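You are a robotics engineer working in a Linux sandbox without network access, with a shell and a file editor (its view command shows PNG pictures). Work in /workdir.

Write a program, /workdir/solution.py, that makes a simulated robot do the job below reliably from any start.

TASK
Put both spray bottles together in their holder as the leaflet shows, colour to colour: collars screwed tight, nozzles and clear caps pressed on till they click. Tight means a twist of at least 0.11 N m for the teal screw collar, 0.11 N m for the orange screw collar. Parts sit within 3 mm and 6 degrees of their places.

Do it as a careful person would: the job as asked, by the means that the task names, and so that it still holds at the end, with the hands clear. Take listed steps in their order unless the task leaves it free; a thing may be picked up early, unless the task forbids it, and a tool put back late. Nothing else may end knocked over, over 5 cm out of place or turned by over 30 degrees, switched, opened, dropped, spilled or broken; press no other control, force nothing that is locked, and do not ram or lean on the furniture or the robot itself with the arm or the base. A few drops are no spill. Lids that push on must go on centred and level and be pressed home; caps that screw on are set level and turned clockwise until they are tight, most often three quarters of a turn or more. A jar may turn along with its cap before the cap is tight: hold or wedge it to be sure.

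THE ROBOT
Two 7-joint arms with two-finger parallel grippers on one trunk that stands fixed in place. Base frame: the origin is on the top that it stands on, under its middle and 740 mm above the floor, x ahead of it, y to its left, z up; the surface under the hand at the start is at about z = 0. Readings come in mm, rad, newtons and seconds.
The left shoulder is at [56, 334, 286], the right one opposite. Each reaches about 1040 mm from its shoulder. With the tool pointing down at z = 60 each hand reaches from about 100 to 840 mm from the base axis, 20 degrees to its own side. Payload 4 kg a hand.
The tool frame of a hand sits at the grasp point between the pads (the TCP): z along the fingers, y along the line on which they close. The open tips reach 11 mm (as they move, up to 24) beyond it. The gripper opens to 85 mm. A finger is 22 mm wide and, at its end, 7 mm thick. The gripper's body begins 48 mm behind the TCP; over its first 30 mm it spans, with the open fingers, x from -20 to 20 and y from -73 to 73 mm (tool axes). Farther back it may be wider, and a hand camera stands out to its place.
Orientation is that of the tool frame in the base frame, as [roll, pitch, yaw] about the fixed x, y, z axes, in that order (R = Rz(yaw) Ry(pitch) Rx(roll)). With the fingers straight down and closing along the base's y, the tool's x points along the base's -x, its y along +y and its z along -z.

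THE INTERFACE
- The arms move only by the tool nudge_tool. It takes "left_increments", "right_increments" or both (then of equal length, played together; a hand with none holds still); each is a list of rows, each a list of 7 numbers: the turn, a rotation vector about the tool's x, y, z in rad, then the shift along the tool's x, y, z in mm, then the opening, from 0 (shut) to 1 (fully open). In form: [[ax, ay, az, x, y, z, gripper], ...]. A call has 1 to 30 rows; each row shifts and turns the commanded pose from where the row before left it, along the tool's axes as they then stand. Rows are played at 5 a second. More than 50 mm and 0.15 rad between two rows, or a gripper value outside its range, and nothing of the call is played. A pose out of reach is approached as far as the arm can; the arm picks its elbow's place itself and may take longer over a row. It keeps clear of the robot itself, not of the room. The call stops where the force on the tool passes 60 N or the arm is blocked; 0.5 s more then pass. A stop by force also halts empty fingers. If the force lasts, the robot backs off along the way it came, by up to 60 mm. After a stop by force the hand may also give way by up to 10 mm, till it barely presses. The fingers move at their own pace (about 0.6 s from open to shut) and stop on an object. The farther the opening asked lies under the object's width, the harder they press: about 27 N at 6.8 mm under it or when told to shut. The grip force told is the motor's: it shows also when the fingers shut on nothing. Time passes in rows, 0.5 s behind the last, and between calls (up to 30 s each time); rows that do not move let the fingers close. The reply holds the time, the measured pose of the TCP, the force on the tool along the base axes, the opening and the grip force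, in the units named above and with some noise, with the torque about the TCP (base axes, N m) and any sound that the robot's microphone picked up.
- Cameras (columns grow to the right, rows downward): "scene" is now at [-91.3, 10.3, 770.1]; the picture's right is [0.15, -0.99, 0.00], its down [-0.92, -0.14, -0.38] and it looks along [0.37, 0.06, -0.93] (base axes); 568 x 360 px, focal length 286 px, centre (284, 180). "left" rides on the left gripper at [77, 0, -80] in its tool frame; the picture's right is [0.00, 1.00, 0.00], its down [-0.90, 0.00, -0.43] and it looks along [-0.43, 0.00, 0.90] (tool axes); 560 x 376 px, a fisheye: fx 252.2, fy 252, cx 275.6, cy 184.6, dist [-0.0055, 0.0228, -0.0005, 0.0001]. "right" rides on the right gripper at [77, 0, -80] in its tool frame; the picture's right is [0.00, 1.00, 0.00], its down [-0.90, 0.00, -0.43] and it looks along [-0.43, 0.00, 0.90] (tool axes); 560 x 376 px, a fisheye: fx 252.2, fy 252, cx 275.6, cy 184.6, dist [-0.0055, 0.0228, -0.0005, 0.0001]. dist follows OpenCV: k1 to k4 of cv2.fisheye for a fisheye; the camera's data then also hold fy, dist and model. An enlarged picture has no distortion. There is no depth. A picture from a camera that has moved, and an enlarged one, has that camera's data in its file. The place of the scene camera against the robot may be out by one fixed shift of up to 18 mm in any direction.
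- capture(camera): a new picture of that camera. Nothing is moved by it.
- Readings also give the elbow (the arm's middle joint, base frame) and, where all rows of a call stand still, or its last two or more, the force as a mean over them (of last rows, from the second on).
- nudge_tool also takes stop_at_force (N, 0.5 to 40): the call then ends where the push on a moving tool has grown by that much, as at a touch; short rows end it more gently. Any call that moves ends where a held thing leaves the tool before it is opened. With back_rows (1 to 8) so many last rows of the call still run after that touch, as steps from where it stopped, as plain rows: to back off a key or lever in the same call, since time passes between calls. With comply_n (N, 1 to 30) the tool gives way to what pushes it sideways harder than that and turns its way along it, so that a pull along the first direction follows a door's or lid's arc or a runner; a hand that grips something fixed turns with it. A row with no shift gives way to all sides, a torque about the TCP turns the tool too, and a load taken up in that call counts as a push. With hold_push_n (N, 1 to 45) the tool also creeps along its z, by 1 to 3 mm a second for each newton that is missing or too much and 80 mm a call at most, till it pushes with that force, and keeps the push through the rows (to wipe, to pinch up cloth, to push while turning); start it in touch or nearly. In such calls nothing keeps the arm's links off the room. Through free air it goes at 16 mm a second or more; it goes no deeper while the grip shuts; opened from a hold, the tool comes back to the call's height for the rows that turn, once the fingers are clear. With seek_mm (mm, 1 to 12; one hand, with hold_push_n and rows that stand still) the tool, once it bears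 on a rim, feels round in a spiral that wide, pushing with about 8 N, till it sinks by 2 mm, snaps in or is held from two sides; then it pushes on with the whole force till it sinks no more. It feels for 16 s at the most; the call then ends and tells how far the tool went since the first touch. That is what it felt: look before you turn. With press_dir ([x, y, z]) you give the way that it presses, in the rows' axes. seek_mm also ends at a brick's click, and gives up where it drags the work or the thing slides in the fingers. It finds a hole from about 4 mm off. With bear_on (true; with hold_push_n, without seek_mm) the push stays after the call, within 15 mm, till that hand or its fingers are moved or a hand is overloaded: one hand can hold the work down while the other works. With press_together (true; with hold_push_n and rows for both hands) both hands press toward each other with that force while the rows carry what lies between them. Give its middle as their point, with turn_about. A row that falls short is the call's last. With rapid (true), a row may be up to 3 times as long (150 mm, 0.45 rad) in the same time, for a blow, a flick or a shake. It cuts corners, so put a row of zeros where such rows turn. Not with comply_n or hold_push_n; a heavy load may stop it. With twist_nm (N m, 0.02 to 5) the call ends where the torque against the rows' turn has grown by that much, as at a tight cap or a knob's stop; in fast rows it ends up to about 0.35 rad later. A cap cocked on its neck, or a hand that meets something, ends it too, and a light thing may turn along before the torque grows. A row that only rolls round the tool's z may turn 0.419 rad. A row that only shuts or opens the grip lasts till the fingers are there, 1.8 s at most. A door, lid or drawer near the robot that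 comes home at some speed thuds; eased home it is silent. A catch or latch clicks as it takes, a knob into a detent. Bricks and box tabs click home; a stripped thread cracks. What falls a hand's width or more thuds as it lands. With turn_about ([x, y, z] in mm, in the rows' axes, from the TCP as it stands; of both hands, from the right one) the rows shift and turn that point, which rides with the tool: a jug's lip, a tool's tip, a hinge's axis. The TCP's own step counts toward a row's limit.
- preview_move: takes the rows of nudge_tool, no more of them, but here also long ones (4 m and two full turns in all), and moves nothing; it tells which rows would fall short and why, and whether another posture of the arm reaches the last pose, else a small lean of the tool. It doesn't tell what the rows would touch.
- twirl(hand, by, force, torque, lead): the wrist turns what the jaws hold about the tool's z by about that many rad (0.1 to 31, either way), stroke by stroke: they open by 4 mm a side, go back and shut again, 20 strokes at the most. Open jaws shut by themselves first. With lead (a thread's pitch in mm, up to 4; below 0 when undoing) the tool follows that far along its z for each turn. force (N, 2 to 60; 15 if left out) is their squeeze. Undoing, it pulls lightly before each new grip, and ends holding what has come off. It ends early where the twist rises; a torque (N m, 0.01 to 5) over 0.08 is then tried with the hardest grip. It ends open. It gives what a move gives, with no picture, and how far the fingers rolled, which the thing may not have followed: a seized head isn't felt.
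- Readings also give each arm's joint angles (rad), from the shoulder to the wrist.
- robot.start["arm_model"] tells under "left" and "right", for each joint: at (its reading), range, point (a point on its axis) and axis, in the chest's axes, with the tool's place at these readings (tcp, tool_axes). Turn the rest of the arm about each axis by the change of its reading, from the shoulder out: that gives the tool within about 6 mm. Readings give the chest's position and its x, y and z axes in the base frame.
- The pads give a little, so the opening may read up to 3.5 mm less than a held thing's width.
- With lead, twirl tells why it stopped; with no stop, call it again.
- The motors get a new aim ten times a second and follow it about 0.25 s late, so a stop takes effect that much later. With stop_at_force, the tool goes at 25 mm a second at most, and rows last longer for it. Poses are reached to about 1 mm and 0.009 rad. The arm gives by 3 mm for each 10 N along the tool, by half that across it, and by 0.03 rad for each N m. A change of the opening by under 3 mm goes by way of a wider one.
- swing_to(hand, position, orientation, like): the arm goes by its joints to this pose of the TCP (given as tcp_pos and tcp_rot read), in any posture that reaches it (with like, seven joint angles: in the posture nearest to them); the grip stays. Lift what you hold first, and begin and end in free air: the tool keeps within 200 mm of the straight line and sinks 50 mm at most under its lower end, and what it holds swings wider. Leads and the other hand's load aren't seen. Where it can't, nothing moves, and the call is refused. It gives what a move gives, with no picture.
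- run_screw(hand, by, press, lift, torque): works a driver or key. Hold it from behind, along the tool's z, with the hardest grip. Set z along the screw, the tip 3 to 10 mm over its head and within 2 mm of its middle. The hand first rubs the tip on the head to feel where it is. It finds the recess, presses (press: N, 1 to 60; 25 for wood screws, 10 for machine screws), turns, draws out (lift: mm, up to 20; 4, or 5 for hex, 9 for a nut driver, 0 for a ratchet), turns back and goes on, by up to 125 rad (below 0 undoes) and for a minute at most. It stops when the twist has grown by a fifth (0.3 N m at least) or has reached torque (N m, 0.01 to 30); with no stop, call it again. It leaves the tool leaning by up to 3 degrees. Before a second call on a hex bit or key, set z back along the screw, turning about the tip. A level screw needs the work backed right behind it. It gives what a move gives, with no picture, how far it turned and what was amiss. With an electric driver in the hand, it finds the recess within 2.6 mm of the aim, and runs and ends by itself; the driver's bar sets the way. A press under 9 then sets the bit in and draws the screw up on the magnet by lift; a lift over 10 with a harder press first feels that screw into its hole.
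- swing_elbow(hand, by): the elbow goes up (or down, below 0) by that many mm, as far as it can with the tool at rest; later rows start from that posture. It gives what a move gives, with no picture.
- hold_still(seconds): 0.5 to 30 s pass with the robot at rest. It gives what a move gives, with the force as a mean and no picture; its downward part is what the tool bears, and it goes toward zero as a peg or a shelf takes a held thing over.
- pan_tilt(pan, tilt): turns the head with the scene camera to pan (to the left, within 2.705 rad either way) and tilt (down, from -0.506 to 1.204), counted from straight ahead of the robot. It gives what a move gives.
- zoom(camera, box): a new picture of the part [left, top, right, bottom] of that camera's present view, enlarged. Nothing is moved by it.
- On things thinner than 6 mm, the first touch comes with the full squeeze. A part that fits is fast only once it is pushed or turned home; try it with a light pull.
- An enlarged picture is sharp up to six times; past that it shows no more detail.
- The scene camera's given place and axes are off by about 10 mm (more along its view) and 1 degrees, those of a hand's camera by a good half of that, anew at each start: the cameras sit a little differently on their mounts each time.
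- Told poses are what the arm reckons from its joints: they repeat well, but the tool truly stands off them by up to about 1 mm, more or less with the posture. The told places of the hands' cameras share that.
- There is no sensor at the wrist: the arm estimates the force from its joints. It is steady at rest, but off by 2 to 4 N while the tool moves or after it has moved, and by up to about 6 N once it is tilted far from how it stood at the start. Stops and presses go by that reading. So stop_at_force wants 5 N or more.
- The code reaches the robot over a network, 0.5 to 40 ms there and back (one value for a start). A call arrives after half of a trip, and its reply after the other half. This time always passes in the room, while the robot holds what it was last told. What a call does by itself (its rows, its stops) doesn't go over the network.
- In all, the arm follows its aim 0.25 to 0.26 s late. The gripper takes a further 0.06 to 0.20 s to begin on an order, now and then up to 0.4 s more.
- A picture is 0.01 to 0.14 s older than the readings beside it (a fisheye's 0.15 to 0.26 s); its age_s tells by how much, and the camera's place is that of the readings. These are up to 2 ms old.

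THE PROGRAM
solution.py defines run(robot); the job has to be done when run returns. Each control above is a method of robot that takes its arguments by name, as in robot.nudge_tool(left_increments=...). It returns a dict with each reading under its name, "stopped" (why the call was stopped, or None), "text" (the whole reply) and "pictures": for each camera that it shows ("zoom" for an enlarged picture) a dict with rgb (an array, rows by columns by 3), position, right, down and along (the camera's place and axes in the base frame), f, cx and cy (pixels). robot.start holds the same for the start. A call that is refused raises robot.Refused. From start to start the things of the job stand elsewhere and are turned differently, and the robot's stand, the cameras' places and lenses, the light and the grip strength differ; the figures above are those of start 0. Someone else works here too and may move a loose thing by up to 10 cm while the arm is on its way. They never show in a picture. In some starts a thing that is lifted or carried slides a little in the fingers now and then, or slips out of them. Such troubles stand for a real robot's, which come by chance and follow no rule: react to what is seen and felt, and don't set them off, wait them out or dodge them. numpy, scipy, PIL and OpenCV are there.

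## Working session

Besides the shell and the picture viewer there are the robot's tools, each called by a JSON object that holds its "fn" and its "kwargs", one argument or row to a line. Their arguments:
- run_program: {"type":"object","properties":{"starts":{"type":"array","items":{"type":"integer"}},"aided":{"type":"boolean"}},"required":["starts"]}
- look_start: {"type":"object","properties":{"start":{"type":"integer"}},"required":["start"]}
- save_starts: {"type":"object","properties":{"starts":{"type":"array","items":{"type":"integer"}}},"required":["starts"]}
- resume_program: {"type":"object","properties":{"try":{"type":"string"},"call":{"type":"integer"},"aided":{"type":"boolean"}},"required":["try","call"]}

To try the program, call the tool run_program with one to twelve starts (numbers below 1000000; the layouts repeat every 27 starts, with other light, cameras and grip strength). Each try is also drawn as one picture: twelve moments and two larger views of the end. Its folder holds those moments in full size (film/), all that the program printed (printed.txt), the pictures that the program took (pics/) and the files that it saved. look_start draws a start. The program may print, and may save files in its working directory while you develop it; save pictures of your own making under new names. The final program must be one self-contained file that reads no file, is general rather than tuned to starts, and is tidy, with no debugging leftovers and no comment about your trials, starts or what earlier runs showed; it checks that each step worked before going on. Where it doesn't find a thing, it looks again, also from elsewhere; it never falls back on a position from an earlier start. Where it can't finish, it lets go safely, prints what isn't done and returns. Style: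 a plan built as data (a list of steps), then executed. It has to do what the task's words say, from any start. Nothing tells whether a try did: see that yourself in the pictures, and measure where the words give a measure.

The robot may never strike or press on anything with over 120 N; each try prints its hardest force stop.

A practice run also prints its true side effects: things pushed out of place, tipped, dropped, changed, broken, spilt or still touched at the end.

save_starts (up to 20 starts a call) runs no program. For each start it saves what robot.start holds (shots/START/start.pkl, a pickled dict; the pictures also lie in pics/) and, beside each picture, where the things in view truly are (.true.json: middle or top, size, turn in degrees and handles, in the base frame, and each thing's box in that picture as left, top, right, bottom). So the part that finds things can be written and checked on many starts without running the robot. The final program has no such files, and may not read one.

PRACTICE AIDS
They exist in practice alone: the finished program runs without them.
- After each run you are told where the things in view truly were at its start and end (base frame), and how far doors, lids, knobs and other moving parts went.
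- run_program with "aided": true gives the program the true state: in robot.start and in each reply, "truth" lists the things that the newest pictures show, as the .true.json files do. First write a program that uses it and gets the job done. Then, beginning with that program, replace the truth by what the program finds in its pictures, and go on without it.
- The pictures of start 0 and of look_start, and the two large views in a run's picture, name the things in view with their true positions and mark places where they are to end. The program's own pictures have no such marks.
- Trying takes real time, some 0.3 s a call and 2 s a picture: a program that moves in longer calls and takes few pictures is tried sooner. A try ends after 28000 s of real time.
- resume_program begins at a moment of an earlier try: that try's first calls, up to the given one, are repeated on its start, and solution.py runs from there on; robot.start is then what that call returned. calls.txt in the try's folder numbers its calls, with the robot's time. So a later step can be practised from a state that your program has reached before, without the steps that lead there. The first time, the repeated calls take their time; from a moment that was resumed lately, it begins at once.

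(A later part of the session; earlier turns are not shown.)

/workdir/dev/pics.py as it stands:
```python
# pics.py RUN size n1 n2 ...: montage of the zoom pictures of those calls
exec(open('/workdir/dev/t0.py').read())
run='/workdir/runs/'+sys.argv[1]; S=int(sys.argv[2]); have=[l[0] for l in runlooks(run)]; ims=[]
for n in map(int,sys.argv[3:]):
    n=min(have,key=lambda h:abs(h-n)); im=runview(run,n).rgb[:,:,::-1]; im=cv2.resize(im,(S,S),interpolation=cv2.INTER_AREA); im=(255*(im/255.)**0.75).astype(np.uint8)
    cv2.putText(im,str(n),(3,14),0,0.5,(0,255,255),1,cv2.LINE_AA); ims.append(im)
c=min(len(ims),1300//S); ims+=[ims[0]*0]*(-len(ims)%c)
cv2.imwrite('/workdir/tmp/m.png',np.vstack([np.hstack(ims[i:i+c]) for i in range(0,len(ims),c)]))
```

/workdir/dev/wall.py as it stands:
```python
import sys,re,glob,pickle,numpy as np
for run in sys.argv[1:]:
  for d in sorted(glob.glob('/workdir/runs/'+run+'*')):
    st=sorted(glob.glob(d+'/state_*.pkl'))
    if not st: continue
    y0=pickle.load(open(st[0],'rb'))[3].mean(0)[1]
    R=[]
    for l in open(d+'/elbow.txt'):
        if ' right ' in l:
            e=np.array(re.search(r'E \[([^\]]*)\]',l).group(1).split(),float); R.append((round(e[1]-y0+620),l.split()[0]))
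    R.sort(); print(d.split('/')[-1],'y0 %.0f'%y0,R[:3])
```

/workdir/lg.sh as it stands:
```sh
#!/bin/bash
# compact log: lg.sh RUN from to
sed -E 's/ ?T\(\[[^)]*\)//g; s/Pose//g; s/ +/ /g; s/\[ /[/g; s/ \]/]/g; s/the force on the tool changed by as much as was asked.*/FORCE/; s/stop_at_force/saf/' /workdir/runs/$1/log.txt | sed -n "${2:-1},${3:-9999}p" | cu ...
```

{"fn": "run_program", "kwargs": {
  "starts": [55,45,46,47,48,49,51,52,53,59,60,68],
  "aided": true
}}

```text
start 55: the program ran to its end; ended at 935 s after 628 calls; force stops 0; side effects: none; picture: runs/041_start55/film.png
truly, at the start (base frame, mm): teal spray bottle middle [449.0, -336.0, 58.0], turned -27.0 degrees; pump with dip tube middle [365.0, -305.0, 68.0], turned -90.0 degrees; orange spray bottle middle [335.0, -184.0, 58.0], turned 92.0 degrees; pump with dip tube middle [365.0, 195.0, 68.0], turned -90.0 degrees; teal screw collar middle [403.0, 4.0, 20.0], turned 177.0 degrees; black spray nozzle middle [301.0, -227.0, 16.0], turned 59.0 degrees; clear dust cap middle [227.0, -56.0, 24.0], turned -25.0 degrees; orange screw collar middle [397.0, -80.0, 20.0], turned -46.0 degrees; black spray nozzle middle [226.0, 253.0, 16.0], turned 50.0 degrees; clear dust cap middle [380.0, 291.0, 24.0], turned -134.0 degrees; spray bottle leaflet middle [656.0, 5.0, 133.0], turned -85.0 degrees; spray project board middle [365.0, -55.0, 51.0], turned -90.0 degrees; bottle holder middle [290.0, -55.0, 23.0], turned -90.0 degrees; orange sock middle [579.0, 412.0, 4.0], its own corners (two of the hem, then the upper outer ends) [[438.0, 449.0, 5.0], [571.0, 347.0, 5.0], [731.0, 419.0, 6.0], [704.0, 470.0, 7.0]], the middle of its top edge [550.0, 417.0, 1.0], 100%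 lying open
truly, at the end (base frame, mm): teal spray bottle middle [291.0, -10.0, 64.0], turned 77.0 degrees; pump with dip tube middle [290.0, -99.0, 80.0], turned -3.0 degrees; orange spray bottle middle [290.0, -99.0, 64.0], turned 150.0 degrees; pump with dip tube middle [291.0, -9.0, 80.0], turned -67.0 degrees; teal screw collar middle [291.0, -10.0, 112.0], turned 8.0 degrees; clear dust cap middle [291.0, -10.0, 133.0], turned 79.0 degrees; orange screw collar middle [290.0, -99.0, 112.0], turned 112.0 degrees; black spray nozzle middle [291.0, -9.0, 135.0], turned 72.0 degrees; clear dust cap middle [290.0, -99.0, 133.0], turned -146.0 degrees; teal tea towel middle [307.0, 457.0, 9.0], its own corners [[204.0, 579.0, 1.0], [216.0, 335.0, 1.0], [396.0, 332.0, 2.0], [406.0, 577.0, 1.0]], 53% lying open
Both spray bottles are put together.

start 45: the program ran to its end; ended at 1021 s after 690 calls; force stops 0; side effects: none; picture: runs/041_start45/film.png
truly, at the start (base frame, mm): teal spray bottle middle [263.0, -170.0, 58.0], turned -46.0 degrees; pump with dip tube middle [365.0, -205.0, 68.0], turned -90.0 degrees; orange spray bottle middle [364.0, 386.0, 58.0], turned -99.0 degrees; pump with dip tube middle [365.0, 295.0, 68.0], turned -90.0 degrees; teal screw collar middle [443.0, 16.0, 20.0], turned 36.0 degrees; black spray nozzle middle [159.0, 98.0, 7.0], turned -176.0 degrees; clear dust cap middle [342.0, -127.0, 24.0], turned -18.0 degrees; orange screw collar middle [442.0, 115.0, 20.0], turned -131.0 degrees; black spray nozzle middle [425.0, 247.0, 16.0], turned -147.0 degrees; clear dust cap middle [239.0, 387.0, 24.0], turned -29.0 degrees; bottle holder middle [290.0, 45.0, 23.0], turned -90.0 degrees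; spray project board middle [365.0, 45.0, 51.0], turned -90.0 degrees; orange sock middle [579.0, 512.0, 4.0], its own corners (two of the hem, then the upper outer ends) [[438.0, 549.0, 5.0], [571.0, 447.0, 5.0], [731.0, 519.0, 6.0], [704.0, 570.0, 7.0]], the middle of its top edge [550.0, 517.0, 1.0], 100% lying open; spray bottle leaflet middle [652.0, -45.0, 133.0], turned -85.0 degrees; teal tea towel middle [306.0, 557.0, 9.0], its own corners [[204.0, 679.0, 1.0], [216.0, 435.0, 1.0], [396.0, 432.0, 2.0], [406.0, 677.0, 1.0]], 53% lying open; orange sock middle [579.0, 600.0, 4.0], its own corners (two of the hem, then the upper outer ends) [[437.0, 637.0, 5.0], [571.0, 535.0, 5.0], [731.0, 607.0, 6.0], [704.0, 658.0, 7.0]], the middle of its top edge [550.0, 605.0, 1.0], 100% lying open
truly, at the end (base frame, mm): teal spray bottle middle [290.0, 89.0, 64.0], turned 20.0 degrees; pump with dip tube middle [290.0, -2.0, 80.0], turned -1.0 degrees; orange spray bottle middle [290.0, -1.0, 64.0], turned -121.0 degrees; pump with dip tube middle [291.0, 88.0, 80.0], turned -85.0 degrees; teal screw collar middle [290.0, 89.0, 112.0], turned -128.0 degrees; black spray nozzle middle [159.0, 98.0, 7.0], turned -176.0 degrees; clear dust cap middle [342.0, -127.0, 24.0], turned -18.0 degrees; orange screw collar middle [290.0, -1.0, 112.0], turned 20.0 degrees; black spray nozzle middle [291.0, 88.0, 135.0], turned -129.0 degrees; clear dust cap middle [290.0, 89.0, 133.0], turned -46.0 degrees; teal tea towel middle [306.0, 557.0, 9.0], its own corners [[204.0, 679.0, 1.0], [216.0, 435.0, 1.0], [396.0, 432.0, 2.0], [406.0, 677.0, 1.0]], 53% lying open
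press a nozzle onto the orange bottle: the left arm has no way there
press a nozzle onto the orange bottle: the left arm has no way there
press a nozzle onto the orange bottle: the left arm has no way there
press a nozzle onto the orange bottle: the left arm has no way there
press a nozzle onto the orange bottle: the left arm has no way there
press a nozzle onto the orange bottle: the left arm has no way there
press a nozzle onto the orange bottle: the left arm has no way there
press a nozzle onto the orange bottle: the left arm has no way there
Not done: press a nozzle onto the orange bottle; press a cap onto the orange bottle

start 46: the program ran to its end; ended at 1031 s after 684 calls; force stops 0; side effects: none; picture: runs/041_start46/film.png
truly, at the start (base frame, mm): teal spray bottle middle [453.0, 66.0, 58.0], turned -178.0 degrees; pump with dip tube middle [365.0, -255.0, 68.0], turned -90.0 degrees; orange spray bottle middle [451.0, 202.0, 58.0], turned -55.0 degrees; pump with dip tube middle [365.0, 245.0, 68.0], turned -90.0 degrees; teal screw collar middle [451.0, -116.0, 20.0], turned 137.0 degrees; black spray nozzle middle [409.0, 48.0, 16.0], turned -139.0 degrees; clear dust cap middle [248.0, -281.0, 24.0], turned -141.0 degrees; orange screw collar middle [451.0, -66.0, 20.0], turned 99.0 degrees; black spray nozzle middle [213.0, -7.0, 16.0], turned 33.0 degrees; clear dust cap middle [404.0, 314.0, 24.0], turned -92.0 degrees; spray project board middle [365.0, -5.0, 51.0], turned -90.0 degrees; bottle holder middle [290.0, -5.0, 23.0], turned -90.0 degrees; spray bottle leaflet middle [665.0, -55.0, 133.0], turned -90.0 degrees; orange sock middle [579.0, 462.0, 4.0], its own corners (two of the hem, then the upper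 outer ends) [[438.0, 499.0, 5.0], [571.0, 396.0, 5.0], [731.0, 469.0, 6.0], [704.0, 519.0, 7.0]], the middle of its top edge [551.0, 467.0, 1.0], 100% lying open
truly, at the end (base frame, mm): teal spray bottle middle [291.0, 40.0, 64.0], turned 112.0 degrees; pump with dip tube middle [291.0, -51.0, 80.0], turned -14.0 degrees; orange spray bottle middle [291.0, -51.0, 64.0], turned -57.0 degrees; pump with dip tube middle [291.0, 41.0, 80.0], turned -77.0 degrees; teal screw collar middle [291.0, 40.0, 112.0], turned -28.0 degrees; black spray nozzle middle [291.0, 41.0, 135.0], turned -96.0 degrees; clear dust cap middle [291.0, 40.0, 133.0], turned -63.0 degrees; orange screw collar middle [291.0, -51.0, 112.0], turned -104.0 degrees; clear dust cap middle [291.0, -51.0, 133.0], turned -101.0 degrees; teal tea towel middle [307.0, 507.0, 9.0], its own corners [[205.0, 629.0, 1.0], [216.0, 385.0, 1.0], [396.0, 382.0, 2.0], [407.0, 627.0, 1.0]], 53% lying open
stand the teal bottle in the teal ring: the teal bottle has left the fingers
Both spray bottles are put together.

start 47: the program crashed; ended at 17 s after 10 calls; force stops 0; side effects: none; picture: runs/041_start47/film.png
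truly, at the start (base frame, mm): teal spray bottle middle [212.0, 8.0, 58.0], turned -131.0 degrees; pump with dip tube middle [365.0, -305.0, 68.0], turned -90.0 degrees; orange spray bottle middle [414.0, 158.0, 58.0], turned 135.0 degrees; pump with dip tube middle [365.0, 195.0, 68.0], turned -90.0 degrees; teal screw collar middle [412.0, 19.0, 20.0], turned -140.0 degrees; black spray nozzle middle [412.0, -443.0, 7.0], turned 79.0 degrees; clear dust cap middle [277.0, -234.0, 24.0], turned 156.0 degrees; orange screw collar middle [198.0, -209.0, 16.0], turned 157.0 degrees; black spray nozzle middle [365.0, 29.0, 16.0], turned -179.0 degrees; clear dust cap middle [219.0, 200.0, 24.0], turned -165.0 degrees; spray bottle leaflet middle [644.0, -31.0, 133.0], turned -89.0 degrees; spray project board middle [365.0, -55.0, 51.0], turned -90.0 degrees; bottle holder middle [290.0, -55.0, 23.0], turned -90.0 degrees; orange sock middle [579.0, 412.0, 4.0], its own corners (two of the hem, then the upper outer ends) [[438.0, 449.0, 5.0], [571.0, 347.0, 5.0], [731.0, 419.0, 6.0], [704.0, 470.0, 7.0]], the middle of its top edge [550.0, 417.0, 1.0], 100% lying open; teal tea towel middle [307.0, 457.0, 9.0], its own corners [[204.0, 579.0, 1.0], [216.0, 335.0, 1.0], [396.0, 332.0, 2.0], [406.0, 577.0, 1.0]], 53% lying open
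truly, at the end (base frame, mm): teal spray bottle middle [212.0, 8.0, 58.0], turned -131.0 degrees; pump with dip tube middle [365.0, -305.0, 68.0], turned -90.0 degrees; orange spray bottle middle [414.0, 158.0, 58.0], turned 135.0 degrees; pump with dip tube middle [365.0, 195.0, 68.0], turned -90.0 degrees; teal screw collar middle [412.0, 19.0, 20.0], turned -140.0 degrees; black spray nozzle middle [412.0, -443.0, 7.0], turned 79.0 degrees; clear dust cap middle [277.0, -234.0, 24.0], turned 156.0 degrees; orange screw collar middle [198.0, -209.0, 16.0], turned 157.0 degrees; black spray nozzle middle [365.0, 29.0, 16.0], turned -179.0 degrees; clear dust cap middle [219.0, 200.0, 24.0], turned -165.0 degrees; teal tea towel middle [307.0, 457.0, 9.0], its own corners [[204.0, 579.0, 1.0], [216.0, 335.0, 1.0], [396.0, 332.0, 2.0], [406.0, 577.0, 1.0]], 53% lying open
Traceback (most recent call last):
  File "solution.py", line 1676, in run
    try: _run(_Robot(robot))
         ~~~~^^^^^^^^^^^^^^^
  File "solution.py", line 1574, in run
    ready = attempt(job, "find the holder and the parts", job.get_ready, tries=3)
  File "solution.py", line 1648, in attempt
    return _attempt(job, text, action, tries)
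  File "solution.py", line 1565, in attempt
    action()
    ~~~~~~^^
  File "solution.py", line 1607, in g
    r = f(*a, **k); _log(name, b, show(a, r)); return r
  File "solution.py", line 1106, in get_ready
    rings = np.array([place for _, place in seen or self.seek_holder()])
                                                    ~~~~~~~~~~~~~~~~^^
  File "solution.py", line 1118, in seek_holder
    arm = self.arms[point[1] < 0]
          ~~~~~~~~~^^^^^^^^^^^^^^
TypeError: list indices must be integers or slices, not numpy.bool

start 48: the program ran to its end; ended at 882 s after 610 calls; force stops 0; side effects: none; picture: runs/041_start48/film.png
truly, at the start (base frame, mm): teal spray bottle middle [371.0, -6.0, 58.0], turned 76.0 degrees; pump with dip tube middle [315.0, -155.0, 68.0], turned -90.0 degrees; orange spray bottle middle [342.0, 206.0, 58.0], turned -168.0 degrees; pump with dip tube middle [315.0, 345.0, 68.0], turned -90.0 degrees; teal screw collar middle [381.0, 275.0, 20.0], turned 104.0 degrees; black spray nozzle middle [219.0, -109.0, 16.0], turned 47.0 degrees; clear dust cap middle [209.0, -243.0, 24.0], turned -99.0 degrees; orange screw collar middle [166.0, 7.0, 20.0], turned 103.0 degrees; black spray nozzle middle [297.0, 289.0, 16.0], turned 28.0 degrees; clear dust cap middle [381.0, 137.0, 24.0], turned -96.0 degrees; orange sock middle [529.0, 562.0, 4.0], its own corners (two of the hem, then the upper outer ends) [[387.0, 599.0, 5.0], [521.0, 497.0, 5.0], [681.0, 569.0, 6.0], [654.0, 620.0, 7.0]], the middle of its top edge [500.0, 567.0, 1.0], 100% lying open; spray bottle leaflet middle [591.0, 112.0, 133.0], turned -90.0 degrees; spray project board middle [315.0, 95.0, 51.0], turned -90.0 degrees; bottle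 holder middle [240.0, 95.0, 23.0], turned -90.0 degrees; orange sock middle [529.0, 650.0, 4.0], its own corners (two of the hem, then the upper outer ends) [[387.0, 687.0, 5.0], [521.0, 585.0, 5.0], [681.0, 657.0, 6.0], [654.0, 708.0, 7.0]], the middle of its top edge [500.0, 655.0, 1.0], 100% lying open; teal tea towel middle [256.0, 607.0, 9.0], its own corners [[154.0, 729.0, 1.0], [166.0, 485.0, 1.0], [346.0, 482.0, 2.0], [356.0, 727.0, 1.0]], 53% lying open
truly, at the end (base frame, mm): teal spray bottle middle [240.0, 140.0, 64.0], turned 148.0 degrees; pump with dip tube middle [240.0, 51.0, 80.0], turned -16.0 degrees; orange spray bottle middle [240.0, 51.0, 64.0], turned -155.0 degrees; pump with dip tube middle [240.0, 140.0, 80.0], turned -88.0 degrees; teal screw collar middle [240.0, 140.0, 112.0], turned -106.0 degrees; clear dust cap middle [240.0, 50.0, 133.0], turned -5.0 degrees; orange screw collar middle [240.0, 51.0, 112.0], turned -127.0 degrees; black spray nozzle middle [240.0, 140.0, 135.0], turned 117.0 degrees; clear dust cap middle [240.0, 140.0, 133.0], turned -64.0 degrees; teal tea towel middle [256.0, 607.0, 9.0], its own corners [[154.0, 729.0, 1.0], [166.0, 485.0, 1.0], [346.0, 482.0, 2.0], [356.0, 727.0, 1.0]], 53% lying open
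Both spray bottles are put together.

start 49: the program ran to its end; ended at 967 s after 652 calls; force stops 0; side effects: none; picture: runs/041_start49/film.png
truly, at the start (base frame, mm): teal spray bottle middle [379.0, -340.0, 58.0], turned 65.0 degrees; pump with dip tube middle [365.0, -255.0, 68.0], turned -90.0 degrees; orange spray bottle middle [237.0, 332.0, 58.0], turned 42.0 degrees; pump with dip tube middle [365.0, 245.0, 68.0], turned -90.0 degrees; teal screw collar middle [242.0, 145.0, 20.0], turned -17.0 degrees; black spray nozzle middle [227.0, -364.0, 16.0], turned 115.0 degrees; clear dust cap middle [375.0, -48.0, 24.0], turned -14.0 degrees; orange screw collar middle [311.0, -133.0, 20.0], turned 78.0 degrees; black spray nozzle middle [445.0, 280.0, 16.0], turned -31.0 degrees; clear dust cap middle [338.0, 337.0, 24.0], turned 16.0 degrees; bottle holder middle [290.0, -5.0, 23.0], turned -90.0 degrees; spray project board middle [365.0, -5.0, 51.0], turned -90.0 degrees; orange sock middle [579.0, 462.0, 4.0], its own corners (two of the hem, then the upper outer ends) [[438.0, 499.0, 5.0], [571.0, 397.0, 5.0], [731.0, 469.0, 6.0], [704.0, 520.0, 7.0]], the middle of its top edge [550.0, 467.0, 1.0], 100% lying open; teal tea towel middle [306.0, 507.0, 9.0], its own corners [[204.0, 629.0, 1.0], [216.0, 385.0, 1.0], [396.0, 382.0, 2.0], [406.0, 627.0, 1.0]], 53% lying open; spray bottle leaflet middle [671.0, -10.0, 133.0], turned -90.0 degrees; orange sock middle [579.0, 550.0, 4.0], its own corners (two of the hem, then the upper outer ends) [[438.0, 587.0, 5.0], [571.0, 485.0, 5.0], [731.0, 557.0, 6.0], [704.0, 608.0, 7.0]], the middle of its top edge [550.0, 555.0, 1.0], 100% lying open
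truly, at the end (base frame, mm): teal spray bottle middle [290.0, 40.0, 64.0], turned 174.0 degrees; pump with dip tube middle [292.0, -49.0, 80.0], turned -7.0 degrees; orange spray bottle middle [291.0, -49.0, 64.0], turned 35.0 degrees; pump with dip tube middle [290.0, 40.0, 80.0], turned -74.0 degrees; teal screw collar middle [290.0, 40.0, 112.0], turned 158.0 degrees; clear dust cap middle [291.0, -49.0, 133.0], turned 42.0 degrees; orange screw collar middle [291.0, -49.0, 112.0], turned -126.0 degrees; clear dust cap middle [290.0, 40.0, 133.0], turned 14.0 degrees; teal tea towel middle [306.0, 507.0, 9.0], its own corners [[204.0, 629.0, 1.0], [216.0, 385.0, 1.0], [396.0, 382.0, 2.0], [406.0, 627.0, 1.0]], 53% lying open
Both spray bottles are put together.

start 51: the program ran to its end; ended at 1140 s after 724 calls; force stops 0; side effects: none; picture: runs/041_start51/film.png
truly, at the start (base frame, mm): teal spray bottle middle [400.0, 150.0, 58.0], turned -124.0 degrees; pump with dip tube middle [315.0, -255.0, 68.0], turned -90.0 degrees; orange spray bottle middle [370.0, -132.0, 58.0], turned -30.0 degrees; pump with dip tube middle [315.0, 245.0, 68.0], turned -90.0 degrees; teal screw collar middle [311.0, 73.0, 20.0], turned 87.0 degrees; black spray nozzle middle [231.0, -340.0, 16.0], turned -38.0 degrees; clear dust cap middle [363.0, -270.0, 24.0], turned -25.0 degrees; orange screw collar middle [300.0, -168.0, 20.0], turned -19.0 degrees; black spray nozzle middle [145.0, 112.0, 7.0], turned -57.0 degrees; clear dust cap middle [355.0, 273.0, 24.0], turned -103.0 degrees; spray bottle leaflet middle [600.0, -64.0, 133.0], turned -88.0 degrees; spray project board middle [315.0, -5.0, 51.0], turned -90.0 degrees;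 bottle holder middle [240.0, -5.0, 23.0], turned -90.0 degrees
truly, at the end (base frame, mm): teal spray bottle middle [241.0, 40.0, 64.0], turned -121.0 degrees; pump with dip tube middle [241.0, -49.0, 80.0], turned -101.0 degrees; orange spray bottle middle [241.0, -50.0, 64.0], turned 47.0 degrees; pump with dip tube middle [241.0, 40.0, 80.0], turned -94.0 degrees; teal screw collar middle [241.0, 40.0, 112.0], turned -142.0 degrees; clear dust cap middle [241.0, 40.0, 133.0], turned 73.0 degrees; orange screw collar middle [241.0, -50.0, 112.0], turned 173.0 degrees; black spray nozzle middle [241.0, 40.0, 135.0], turned 87.0 degrees; clear dust cap middle [241.0, -50.0, 133.0], turned 3.0 degrees; teal tea towel middle [256.0, 507.0, 9.0], its own corners [[154.0, 629.0, 1.0], [166.0, 385.0, 1.0], [346.0, 382.0, 2.0], [356.0, 627.0, 1.0]], 53% lying open
put a pump into the orange bottle: the pump has left the fingers
press a cap onto the orange bottle: the cap is no longer where it was
Both spray bottles are put together.

start 52: the program ran to its end; ended at 1041 s after 703 calls; force stops 0; side effects: none; picture: runs/041_start52/film.png
truly, at the start (base frame, mm): teal spray bottle middle [283.0, -164.0, 58.0], turned -4.0 degrees; pump with dip tube middle [315.0, -205.0, 68.0], turned -90.0 degrees; orange spray bottle middle [162.0, 198.0, 58.0], turned -68.0 degrees; pump with dip tube middle [315.0, 295.0, 68.0], turned -90.0 degrees; teal screw collar middle [341.0, -87.0, 20.0], turned -127.0 degrees; black spray nozzle middle [282.0, -330.0, 7.0], turned 158.0 degrees; clear dust cap middle [360.0, -279.0, 24.0], turned -166.0 degrees; orange screw collar middle [183.0, -264.0, 20.0], turned 46.0 degrees; black spray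 nozzle middle [270.0, 186.0, 16.0], turned 90.0 degrees; clear dust cap middle [83.0, 213.0, 15.0], turned 53.0 degrees; spray bottle leaflet middle [606.0, 33.0, 133.0], turned -92.0 degrees; spray project board middle [315.0, 45.0, 51.0], turned -90.0 degrees; bottle holder middle [240.0, 45.0, 23.0], turned -90.0 degrees
truly, at the end (base frame, mm): teal spray bottle middle [240.0, 91.0, 64.0], turned 111.0 degrees; pump with dip tube middle [239.0, 0.0, 80.0], turned -10.0 degrees; orange spray bottle middle [240.0, 0.0, 64.0], turned -31.0 degrees; pump with dip tube middle [240.0, 91.0, 80.0], turned -80.0 degrees; teal screw collar middle [240.0, 91.0, 112.0], turned 76.0 degrees; clear dust cap middle [240.0, 0.0, 133.0], turned -55.0 degrees; orange screw collar middle [240.0, 0.0, 112.0], turned -112.0 degrees; black spray nozzle middle [239.0, 0.0, 135.0], turned 108.0 degrees; clear dust cap middle [240.0, 91.0, 133.0], turned 123.0 degrees; teal tea towel middle [257.0, 557.0, 9.0], its own corners [[155.0, 679.0, 1.0], [166.0, 435.0, 1.0], [346.0, 432.0, 2.0], [357.0, 677.0, 1.0]], 53% lying open
Both spray bottles are put together.

start 53: the program ran to its end; ended at 942 s after 639 calls; force stops 0; side effects: none; picture: runs/041_start53/film.png
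truly, at the start (base frame, mm): teal spray bottle middle [175.0, -360.0, 49.0], turned 30.0 degrees; pump with dip tube middle [365.0, -205.0, 68.0], turned -90.0 degrees; orange spray bottle middle [361.0, 348.0, 58.0], turned 52.0 degrees; pump with dip tube middle [365.0, 295.0, 68.0], turned -90.0 degrees; teal screw collar middle [414.0, -33.0, 20.0], turned -89.0 degrees; black spray nozzle middle [220.0, -196.0, 16.0], turned -134.0 degrees; clear dust cap middle [297.0, -79.0, 24.0], turned 66.0 degrees; orange screw collar middle [362.0, 99.0, 20.0], turned -46.0 degrees; black spray nozzle middle [321.0, 400.0, 16.0], turned -23.0 degrees; clear dust cap middle [446.0, 271.0, 24.0], turned -28.0 degrees; orange sock middle [579.0, 512.0, 4.0], its own corners (two of the hem, then the upper outer ends) [[438.0, 549.0, 5.0], [571.0, 447.0, 5.0], [731.0, 519.0, 6.0], [704.0, 570.0, 7.0]], the middle of its top edge [550.0, 517.0, 1.0], 100% lying open; orange sock middle [579.0, 600.0, 4.0], its own corners (two of the hem, then the upper outer ends) [[437.0, 637.0, 5.0], [571.0, 535.0, 5.0], [731.0, 607.0, 6.0], [704.0, 658.0, 7.0]], the middle of its top edge [550.0, 605.0, 1.0], 100% lying open; spray bottle leaflet middle [652.0, -23.0, 133.0], turned -94.0 degrees; spray project board middle [365.0, 45.0, 51.0], turned -90.0 degrees; teal tea towel middle [306.0, 557.0, 9.0], its own corners [[204.0, 679.0, 1.0], [216.0, 435.0, 1.0], [396.0, 432.0, 2.0], [406.0, 677.0, 1.0]], 53% lying open; bottle holder middle [290.0, 45.0, 23.0], turned -90.0 degrees
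truly, at the end (base frame, mm): teal spray bottle middle [291.0, 90.0, 64.0], turned -159.0 degrees; pump with dip tube middle [291.0, -1.0, 80.0], turned -20.0 degrees; orange spray bottle middle [290.0, 0.0, 64.0], turned 55.0 degrees; pump with dip tube middle [291.0, 91.0, 80.0], turned -86.0 degrees; teal screw collar middle [291.0, 90.0, 112.0], turned 109.0 degrees; clear dust cap middle [290.0, 0.0, 133.0], turned 109.0 degrees; orange screw collar middle [290.0, 0.0, 112.0], turned 91.0 degrees; clear dust cap middle [291.0, 90.0, 133.0], turned -9.0 degrees; teal tea towel middle [306.0, 557.0, 9.0], its own corners [[204.0, 679.0, 1.0], [216.0, 435.0, 1.0], [396.0, 432.0, 2.0], [406.0, 677.0, 1.0]], 53% lying open
Both spray bottles are put together.

start 59: the program ran to its end; ended at 947 s after 638 calls; force stops 0; side effects: none; picture: runs/041_start59/film.png
truly, at the start (base frame, mm): teal spray bottle middle [218.0, -145.0, 58.0], turned 166.0 degrees; pump with dip tube middle [365.0, -305.0, 68.0], turned -90.0 degrees; orange spray bottle middle [368.0, -137.0, 58.0], turned -62.0 degrees; pump with dip tube middle [365.0, 195.0, 68.0], turned -90.0 degrees; teal screw collar middle [217.0, 177.0, 20.0], turned 153.0 degrees; black spray nozzle middle [264.0, -349.0, 16.0], turned 14.0 degrees; clear dust cap middle [437.0, -129.0, 24.0], turned 11.0 degrees; orange screw collar middle [372.0, -8.0, 20.0], turned -179.0 degrees; black spray nozzle middle [127.0, 95.0, 7.0], turned -56.0 degrees; clear dust cap middle [344.0, 259.0, 24.0], turned 168.0 degrees; spray bottle leaflet middle [652.0, -125.0, 133.0], turned -90.0 degrees; spray project board middle [365.0, -55.0, 51.0], turned -90.0 degrees; bottle holder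 middle [290.0, -55.0, 23.0], turned -90.0 degrees; orange sock middle [579.0, 412.0, 4.0], its own corners (two of the hem, then the upper outer ends) [[438.0, 449.0, 5.0], [571.0, 347.0, 5.0], [731.0, 419.0, 6.0], [704.0, 470.0, 7.0]], the middle of its top edge [550.0, 417.0, 1.0], 100% lying open
truly, at the end (base frame, mm): teal spray bottle middle [290.0, -9.0, 64.0], turned -136.0 degrees; pump with dip tube middle [291.0, -100.0, 80.0], turned 1.0 degrees; orange spray bottle middle [291.0, -100.0, 64.0], turned 1.0 degrees; pump with dip tube middle [290.0, -8.0, 80.0], turned -68.0 degrees; teal screw collar middle [290.0, -9.0, 112.0], turned 43.0 degrees; clear dust cap middle [290.0, -9.0, 133.0], turned 86.0 degrees; orange screw collar middle [291.0, -100.0, 112.0], turned 27.0 degrees; black spray nozzle middle [291.0, -100.0, 135.0], turned -7.0 degrees; clear dust cap middle [291.0, -100.0, 133.0], turned -175.0 degrees; teal tea towel middle [307.0, 457.0, 9.0], its own corners [[204.0, 579.0, 1.0], [216.0, 335.0, 1.0], [396.0, 332.0, 2.0], [406.0, 577.0, 1.0]], 53% lying open
set the orange collar on the orange bottle: the orange collar is no longer where it was
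Both spray bottles are put together.

start 60: the program ran to its end; ended at 1001 s after 671 calls; force stops 0; side effects: none; picture: runs/041_start60/film.png
truly, at the start (base frame, mm): teal spray bottle middle [342.0, -270.0, 58.0], turned -177.0 degrees; pump with dip tube middle [315.0, -205.0, 68.0], turned -90.0 degrees; orange spray bottle middle [383.0, 350.0, 58.0], turned 161.0 degrees; pump with dip tube middle [315.0, 295.0, 68.0], turned -90.0 degrees; teal screw collar middle [413.0, -63.0, 20.0], turned -88.0 degrees; black spray nozzle middle [336.0, 44.0, 16.0], turned -178.0 degrees; clear dust cap middle [188.0, -284.0, 24.0], turned 161.0 degrees; orange screw collar middle [368.0, -124.0, 20.0], turned 146.0 degrees; black spray nozzle middle [413.0, 223.0, 16.0], turned -9.0 degrees; clear dust cap middle [190.0, 200.0, 24.0], turned -126.0 degrees; spray bottle leaflet middle [585.0, 54.0, 133.0], turned -89.0 degrees; spray project board middle [315.0, 45.0, 51.0], turned -90.0 degrees; bottle holder middle [240.0, 45.0, 23.0], turned -90.0 degrees
truly, at the end (base frame, mm): teal spray bottle middle [240.0, 90.0, 64.0], turned -63.0 degrees; pump with dip tube middle [241.0, -1.0, 80.0], turned -9.0 degrees; orange spray bottle middle [240.0, -1.0, 64.0], turned 148.0 degrees; pump with dip tube middle [240.0, 90.0, 80.0], turned -81.0 degrees; teal screw collar middle [240.0, 90.0, 112.0], turned 112.0 degrees; black spray nozzle middle [240.0, 90.0, 135.0], turned -118.0 degrees; clear dust cap middle [240.0, 90.0, 133.0], turned -92.0 degrees; orange screw collar middle [240.0, -1.0, 112.0], turned -3.0 degrees; black spray nozzle middle [241.0, -1.0, 135.0], turned 27.0 degrees; clear dust cap middle [240.0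, -1.0, 133.0], turned -53.0 degrees; teal tea towel middle [256.0, 557.0, 9.0], its own corners [[154.0, 679.0, 1.0], [166.0, 435.0, 1.0], [346.0, 432.0, 2.0], [356.0, 677.0, 1.0]], 53% lying open
press a cap onto the orange bottle: the cap is no longer where it was
Both spray bottles are put together.

start 68: the program ran to its end; ended at 1023 s after 697 calls; force stops 0; side effects: none; picture: runs/041_start68/film.png
truly, at the start (base frame, mm): teal spray bottle middle [356.0, -206.0, 58.0], turned 83.0 degrees; pump with dip tube middle [315.0, -155.0, 68.0], turned -90.0 degrees; orange spray bottle middle [207.0, 276.0, 58.0], turned 117.0 degrees; pump with dip tube middle [315.0, 345.0, 68.0], turned -90.0 degrees; teal screw collar middle [147.0, 66.0, 16.0], turned -85.0 degrees; black spray nozzle middle [358.0, -164.0, 16.0], turned 179.0 degrees; clear dust cap middle [333.0, 6.0, 24.0], turned 47.0 degrees; orange screw collar middle [249.0, -255.0, 20.0], turned 65.0 degrees; black spray nozzle middle [175.0, 207.0, 16.0], turned -172.0 degrees; clear dust cap middle [360.0, 444.0, 24.0], turned -12.0 degrees; spray project board middle [315.0, 95.0, 51.0], turned -90.0 degrees; spray bottle leaflet middle [604.0, 112.0, 133.0], turned -92.0 degrees; bottle holder middle [240.0, 95.0, 23.0], turned -90.0 degrees; orange sock middle [529.0, 562.0, 4.0], its own corners (two of the hem, then the upper outer ends) [[388.0, 599.0, 5.0], [521.0, 496.0, 5.0], [681.0, 569.0, 6.0], [654.0, 619.0, 7.0]], the middle of its top edge [501.0, 567.0, 1.0], 100% lying open; orange sock middle [529.0, 650.0, 4.0], its own corners (two of the hem, then the upper outer ends) [[388.0, 687.0, 5.0], [521.0, 584.0, 5.0], [681.0, 657.0, 6.0], [654.0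, 707.0, 7.0]], the middle of its top edge [501.0, 655.0, 1.0], 100% lying open; teal tea towel middle [257.0, 607.0, 9.0], its own corners [[155.0, 729.0, 1.0], [166.0, 485.0, 1.0], [346.0, 482.0, 2.0], [357.0, 727.0, 1.0]], 53% lying open
truly, at the end (base frame, mm): teal spray bottle middle [240.0, 141.0, 64.0], turned 177.0 degrees; pump with dip tube middle [239.0, 51.0, 80.0], turned -6.0 degrees; orange spray bottle middle [239.0, 51.0, 64.0], turned 119.0 degrees; pump with dip tube middle [241.0, 141.0, 80.0], turned -100.0 degrees; teal screw collar middle [240.0, 141.0, 112.0], turned 151.0 degrees; clear dust cap middle [240.0, 141.0, 133.0], turned 122.0 degrees; orange screw collar middle [239.0, 51.0, 112.0], turned -72.0 degrees; clear dust cap middle [239.0, 51.0, 133.0], turned -34.0 degrees; teal tea towel middle [257.0, 607.0, 9.0], its own corners [[155.0, 729.0, 1.0], [166.0, 485.0, 1.0], [346.0, 482.0, 2.0], [357.0, 727.0, 1.0]], 53% lying open
set the teal collar on the teal bottle: the teal collar is no longer where it was
Both spray bottles are put together.
```

```bash
cd /workdir; for d in runs/041_*; do echo -n "${d#runs/041_}: "; grep -E "STROKE|STEP screw|heard: [^s]" $d/log.txt | sed -E 's/.*STEP screw.*/|/; s/.*STROKE [0-9.]+ rel //; s/\.0$//; s/.*(heard: [a-z]*).*/\1/' | tr '\n' ' '; echo; done; python3 dev/wall.py 041; grep -l leant runs/041*/log.txt; ./lg.sh 041_start45 | sed -n '/STEP press a nozzle onto the orange/,+16p' | cut -c1-220
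```

```text
start45: | 213 222 224 213 | 141 141 151 141 
start46: heard: thud | 220 220 220 220 | 314 323 314 314 
start47: 
start48: | 105 115 114 105 | 28 39 32 28 
start49: | 345 352 354 344 | 198 207 205 199 
start51: heard: thud | 340 340 343 339 | 127 134 137 127 
start52: | 325 325 325 325 | 279 279 280 279 
start53: | 268 275 275 267 | 35 41 43 36 
start55: | 291 298 300 291 | 321 329 332 322 
start59: | 179 184 191 178 | 26 33 34 26 
start60: | 174 179 175 175 | 208 219 218 209 
start68: | 333 341 344 334 | 169 175 180 169 
041_start45 y0 45 [(226, '67'), (240, '2'), (240, '261')]
041_start46 y0 -6 [(273, '592'), (273, '593'), (277, '588')]
041_start48 y0 95 [(149, '554'), (149, '555'), (150, '550')]
041_start49 y0 -4 [(239, '517'), (239, '518'), (245, '512')]
041_start51 y0 -5 [(283, '568'), (283, '569'), (284, '563')]
041_start52 y0 45 [(183, '368'), (183, '369'), (187, '364')]
041_start53 y0 45 [(193, '65'), (193, '66'), (212, '468')]
041_start55 y0 -55 [(322, '204'), (322, '205'), (326, '208')]
041_start59 y0 -54 [(310, '67'), (321, '196'), (321, '197')]
041_start60 y0 46 [(194, '518'), (194, '519'), (196, '514')]
041_start68 y0 95 [(169, '391'), (169, '392'), (174, '387')]
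 716.1 #481 === STEP press a nozzle onto the orange bottle real 1422
 728.0 #488 inspect nozzle ([158.97 97.78 6.48] t0.6 h-76 s0.74) m0.61 -> nozzle ([159.58 97.83 6.5] t0.0 h83 s0.83) m1.00
 728.0 #488 choose_grasp Grasp(left [159.58 97.83 26.5] x[0.5 -0.87 0.] z[-0. -0. -1.] o32 c5)
 731.0 #489 PRINT press a nozzle onto the orange bottle: the left arm has no way there
 738.2 #495 look_at_stack left orange Top134.5 ([297.14 -1.43 134.54] t0.9 h7 s0.36)
 746.0 #501 look_at_stack left orange Top134.5 ([284.08 -5.29 137.77] t0.2 h34 s0.37)
 756.0 #508 inspect nozzle ([159.58 97.83 6.5] t0.0 h83 s0.83) m1.00 -> nozzle ([159.61 97.87 6.5] t0.0 h110 s0.80) m1.00
 756.0 #508 choose_grasp Grasp(left [159.61 97.87 26.5] x[0.5 -0.87 0.] z[0. -0. -1.] o32 c5)
 759.3 #509 PRINT press a nozzle onto the orange bottle: the left arm has no way there
 766.5 #515 look_at_stack left orange Top134.5 ([297.24 -0.68 135.03] t1.5 h-40 s0.37)
 774.3 #521 look_at_stack left orange Top134.5 ([283.99 -5.36 137.84] t0.2 h92 s0.36)
 784.4 #528 inspect nozzle ([159.61 97.87 6.5] t0.0 h110 s0.80) m1.00 -> nozzle ([159.7 97.94 6.5] t0.0 h100 s0.81) m1.00
 784.4 #528 choose_grasp Grasp(left [159.7 97.94 26.5] x[0.5 -0.87 0.] z[0. -0. -1.] o32 c5)
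 787.8 #529 PRINT press a nozzle onto the orange bottle: the left arm has no way there
 795.0 #535 look_at_stack left orange Top134.5 ([297.37 -1.55 134.99] t1.0 h52 s0.39)
 802.9 #541 look_at_stack left orange Top134.5 ([283.88 -5.48 137.7] t0.3 h90 s0.36)
 813.7 #548 inspect nozzle ([159.7 97.94 6.5] t0.0 h100 s0.81) m1.00 -> nozzle ([159.73 97.93 6.5] t0.0 h-172 s0.82) m1.00
```

```bash
cd /workdir && sed -n '1,/^def spots/p' src/c_vision.py; sed -n '/^def calibrate/,$p' src/c_vision.py
```

```text
# ---------------------------------------------------------------- pictures

class View:
    """An enlarged picture with its camera; mount is that camera's shift and turn from its told place."""

    def __init__(self, picture, mount=np.zeros(6)):
        self.rgb = picture["rgb"]
        self.told = np.array(picture["position"]), np.array([picture[k] for k in ("right", "down", "along")]).T
        self.f = picture["f"]
        self.centre = np.array([picture["cx"], picture["cy"]]) - 0.5
        self.size = np.array(self.rgb.shape[1::-1])
        self.blurred, self.tints = {}, {}
        self.remount(mount)

    def remount(self, mount):
        eye, axes = self.told
        self.eye, self.axes = eye + axes @ mount[:3], axes @ turn(mount[3:])

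    def project(self, points):
        seen = (points - self.eye) @ self.axes
        return self.centre + self.f * seen[..., :2] / np.maximum(seen[..., 2:], 1)

    def on_level(self, pixels, z):
        """The points at height z that these pixels show."""
        flat = (pixels - self.centre) / self.f
        rays = flat @ self.axes[:, :2].T + self.axes[:, 2]
        return self.eye + rays * (z - self.eye[2]) / rays[..., 2:]

    def scale(self, point):
        """Pixels for each mm at that point."""
        return self.f / max((point - self.eye) @ self.axes[:, 2], 1)

    def shows(self, pixels, margin=0):
        return ((pixels >= margin) & (pixels <= self.size - 1 - margin)).all(-1)

    def tones(self, blur):
        """The blurred picture on a log scale, so that an edge counts the same in light and shade."""
        blur = round(max(blur, 0.7) * 3) / 3
        if blur not in self.blurred:
            self.blurred[blur] = cv2.GaussianBlur(np.log(self.rgb.astype(np.float32) + 25), (0, 0), blur)
        return self.blurred[blur]

    def tint(self, name):
        """How much each pixel has that tint, from 0 to 1. Dark and pale count against the surroundings."""
        if name not in self.tints:
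            red, green, blue = cv2.split(cv2.GaussianBlur(self.rgb.astype(np.float32), (0, 0), 1) + 4)
            if name == "teal":
                share = (np.minimum(green, 1.2 * blue) - red) / green * 4 - 1
            elif name == "orange":
                share = np.minimum(0.68 - green / red, 0.52 - blue / red) * 7
            else:
                level = blue if name == "pale" else np.maximum(red, blue)
                shrink = 1 / max(self.scale(self.on_level(self.size / 2, 0)), 1)
                small = cv2.resize(level.clip(0, 255).astype(np.uint8), None, fx=shrink, fy=shrink)
                around = cv2.resize(cv2.medianBlur(small, 71 if name == "pale" else 45), tuple(self.size)) + 1.0
                if name == "pale":
                    grey = (np.minimum(red, blue) / np.maximum(red, blue) - 0.55) * 6
                    share = np.minimum((level / around - 1.05) * 5, grey)
                else:
                    share = np.minimum((0.88 - level / around) * 3.5, 2 - np.abs(red - blue) / around * 6)
            self.tints[name] = share.clip(0, 1).astype(np.float32)
        return self.tints[name]

    def cover(self, shape, pose, grow=0.0):
        """The pixels that a part covers, with so many mm round it."""
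        circle = np.array([heading(a) for a in range(0, 360, 15)]) @ upright(pose.axis).T
        hoops = [self.project(pose.middle + pose.axis * (z - shape.height / 2) + r * circle) for r, z in shape.section]
        mask = np.zeros(self.rgb.shape[:2], np.uint8)
        for pair in zip(hoops, hoops[1:] + hoops[:1]):
            hull = cv2.convexHull(np.concatenate(pair).astype(np.int32))
            cv2.fillConvexPoly(mask, hull, 1)
            cv2.polylines(mask, [hull], True, 1, int(2 * grow * self.scale(pose.middle)) + 1)
        return mask > 0

    def trace(self, shape, pose, keep=None):
        """The part's edges in this picture: points, their pixels and the normals there."""
        points, ways = shape.edges(pose, self.eye)
        if keep:
            points, ways = points[keep(points)], ways[keep(points)]
        pixels = self.project(points)
        return points, pixels, unit(self.project(points + 0.1 * ways) - pixels)[:, ::-1] * [1, -1]

    def probe(self, pixels, normals, reach):
        """Seeks an edge within reach of each pixel along its normal: how far off it is, and how sure (0 to 1)."""
        step = max(reach / 8, 0.6)
        offsets = np.arange(-12, 13) * step
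        tones = self.tones(step)
        lines = [(pixels + normals[:, ::-1] * [side, -side])[:, None] + normals[:, None] * offsets[:, None]
                 for side in (-2 * step, 2 * step)]
        left, right = (cv2.remap(tones, line.astype(np.float32), None, cv2.INTER_LINEAR,
                                 borderMode=cv2.BORDER_REPLICATE) for line in lines)
        mean = (left + right) / 2
        across = np.linalg.norm(mean[:, 4:] - mean[:, :-4], axis=2)
        clean = np.maximum(across - np.linalg.norm(left - right, axis=2)[:, 2:-2], 0)
        sure = (clean ** 2 / (clean ** 2 + 0.06 ** 2))[:, 1:-1]
        before, at, after = across[:, :-2], across[:, 1:-1], across[:, 2:]
        peak = offsets[3:-3] + step * np.clip((after - before) / np.maximum(4 * at - 2 * (before + after), 1e-6), -1, 1)
        sure = sure * ((at >= before) & (at > after))
        best = np.arange(len(pixels)), (sure * at ** 0.3 * np.exp(-(peak / reach) ** 2)).argmax(1)
        return peak[best], sure[best] * self.shows(pixels, 3)


def support(shape, pose, views, keep=None):
    """The share of the part's edges that the pictures show where they should be."""
    found = []
    for view in views:
        _, pixels, normals = view.trace(shape, pose, keep)
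        slack = max(0.4 * view.scale(pose.middle), 1.0)
        if len(pixels):
            off, sure = view.probe(pixels, normals, 1.5 * slack)
            found.extend(sure * np.exp(-0.5 * (off / slack) ** 2))
    return np.sum(found) / (len(found) + 10)


def fit(shape, guess, views, play, axes=np.eye(3), reach=2.5, keep=None):
    """Moves a guessed pose till the part's edges lie on those in the pictures.

    play is how far the guess may be out, along (mm) and about (rad) the given axes."""
    change, pose = np.zeros(6), guess
    for wide in np.r_[np.geomspace(reach, 0.6, 6), 0.6, 0.6]:
        normal, pull = np.diag(1 / np.square(play)), -change / np.square(play)
        for view in views:
            points, pixels, normals = view.trace(shape, pose, keep)
            if not len(points):
                continue
            scale = view.scale(pose.middle)
            reach_px = max(wide * scale, 1.5)
            off, sure = view.probe(pixels, normals, reach_px)
            moves = [np.tile(a, (len(points), 1)) for a in axes.T] + [np.cross(a, points - pose.middle) for a in axes.T]
            slopes = np.array([((view.project(points + 0.01 * m) - pixels) * normals).sum(1) * 100 for m in moves])
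            weights = sure / (1 + (2 * off / reach_px) ** 2) ** 2 / reach_px ** 2
            normal += slopes * weights @ slopes.T
            pull += slopes @ (weights * off)
        change += np.linalg.solve(normal, pull)
        pose = Pose(guess.middle + axes @ change[:3], turn(axes @ change[3:]) @ guess.axis)
    pose.score = support(shape, pose, views, keep)
    return pose


def slide(shape, guesses, view, reach, keep=None):
    """Shifts each guess level, by up to reach, to where its edges match the picture best. The best come first."""
    middle = guesses[0].middle
    scale = view.scale(middle)
    step = max(1.0, shape.spacing * 0.7 * scale)
    far = int(reach * scale / step) + 1
    half = far + int((np.hypot(shape.height / 2, shape.radius) * 1.4 + gap([g.middle for g in guesses], middle).max())
                     * scale / step) + 3
    corner = view.project(middle) - half * step
    patch = cv2.warpAffine(view.tones(step * 0.7), np.c_[np.eye(2) * step, corner], (2 * half + 1,) * 2,
                           flags=cv2.INTER_LINEAR | cv2.WARP_INVERSE_MAP, borderValue=(np.nan,) * 3)
    down, right = np.gradient(patch, axis=(0, 1))
    slopes = np.array([np.linalg.norm(right * np.cos(a) + down * np.sin(a), axis=2) for a in np.arange(8) * np.pi / 8])
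    clean = np.fmax(slopes - np.roll(slopes, 4, axis=0), 0)
    maps = clean / (clean + 0.06)
    moved = []
    for guess in guesses:
        _, pixels, normals = view.trace(shape, guess, keep)
        bins = np.round(np.arctan2(normals[:, 1], normals[:, 0]) * 8 / np.pi).astype(int) % 8
        total = np.zeros((2 * far + 1,) * 2)
        for k, (u, v) in zip(bins, np.clip(np.round((pixels - corner) / step).astype(int), far, 2 * half - far)):
            total += maps[k, v - far:v + far + 1, u - far:u + far + 1]
        shift = (np.array(np.unravel_index(total.argmax(), total.shape))[::-1] - far) * step
        moved.append(Pose(view.on_level(view.project(guess.middle) + shift, guess.middle[2]), guess.axis,
                          total.max() / (len(bins) + 10)))
    return sorted(moved, key=lambda pose: -pose.score)


def spots(view, kind, least=0.12):
def calibrate(sightings, rings, ring_play):
    """The camera's mount, and the places of the rings, that explain all sightings (view, ring, pixels, radii).

    An arm's told place drifts a little with its height, so the rings may seem to drift too."""
    lowest = min(view.told[0][2] for view, *_ in sightings)

    def misses(values):
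        found = [values[:3] / 12, values[3:6] / 0.015, values[6:10] / ring_play, values[10:] / 0.01]
        for view, k, pixels, radii in sightings:
            view.remount(values[:6])
            middle = rings[k][:2] + values[6 + 2 * k:][:2] + values[10:] * (view.told[0][2] - lowest)
            found.append((gap(view.on_level(pixels, HOLDER_TOP), middle) - radii) / 1.5)
        return np.concatenate(found)

    solved = least_squares(misses, np.zeros(12), x_scale=[1] * 3 + [0.003] * 3 + [1] * 4 + [0.003] * 2)
    miss = 1.5 * misses(solved.x)[12:].std()
    return solved.x[:6], rings + np.c_[solved.x[6:10].reshape(2, 2), [0, 0]], miss
```

```bash
cd /workdir && python3 dev/pics.py 041_start47 420 5 6 7
```

```text
(no output)
```

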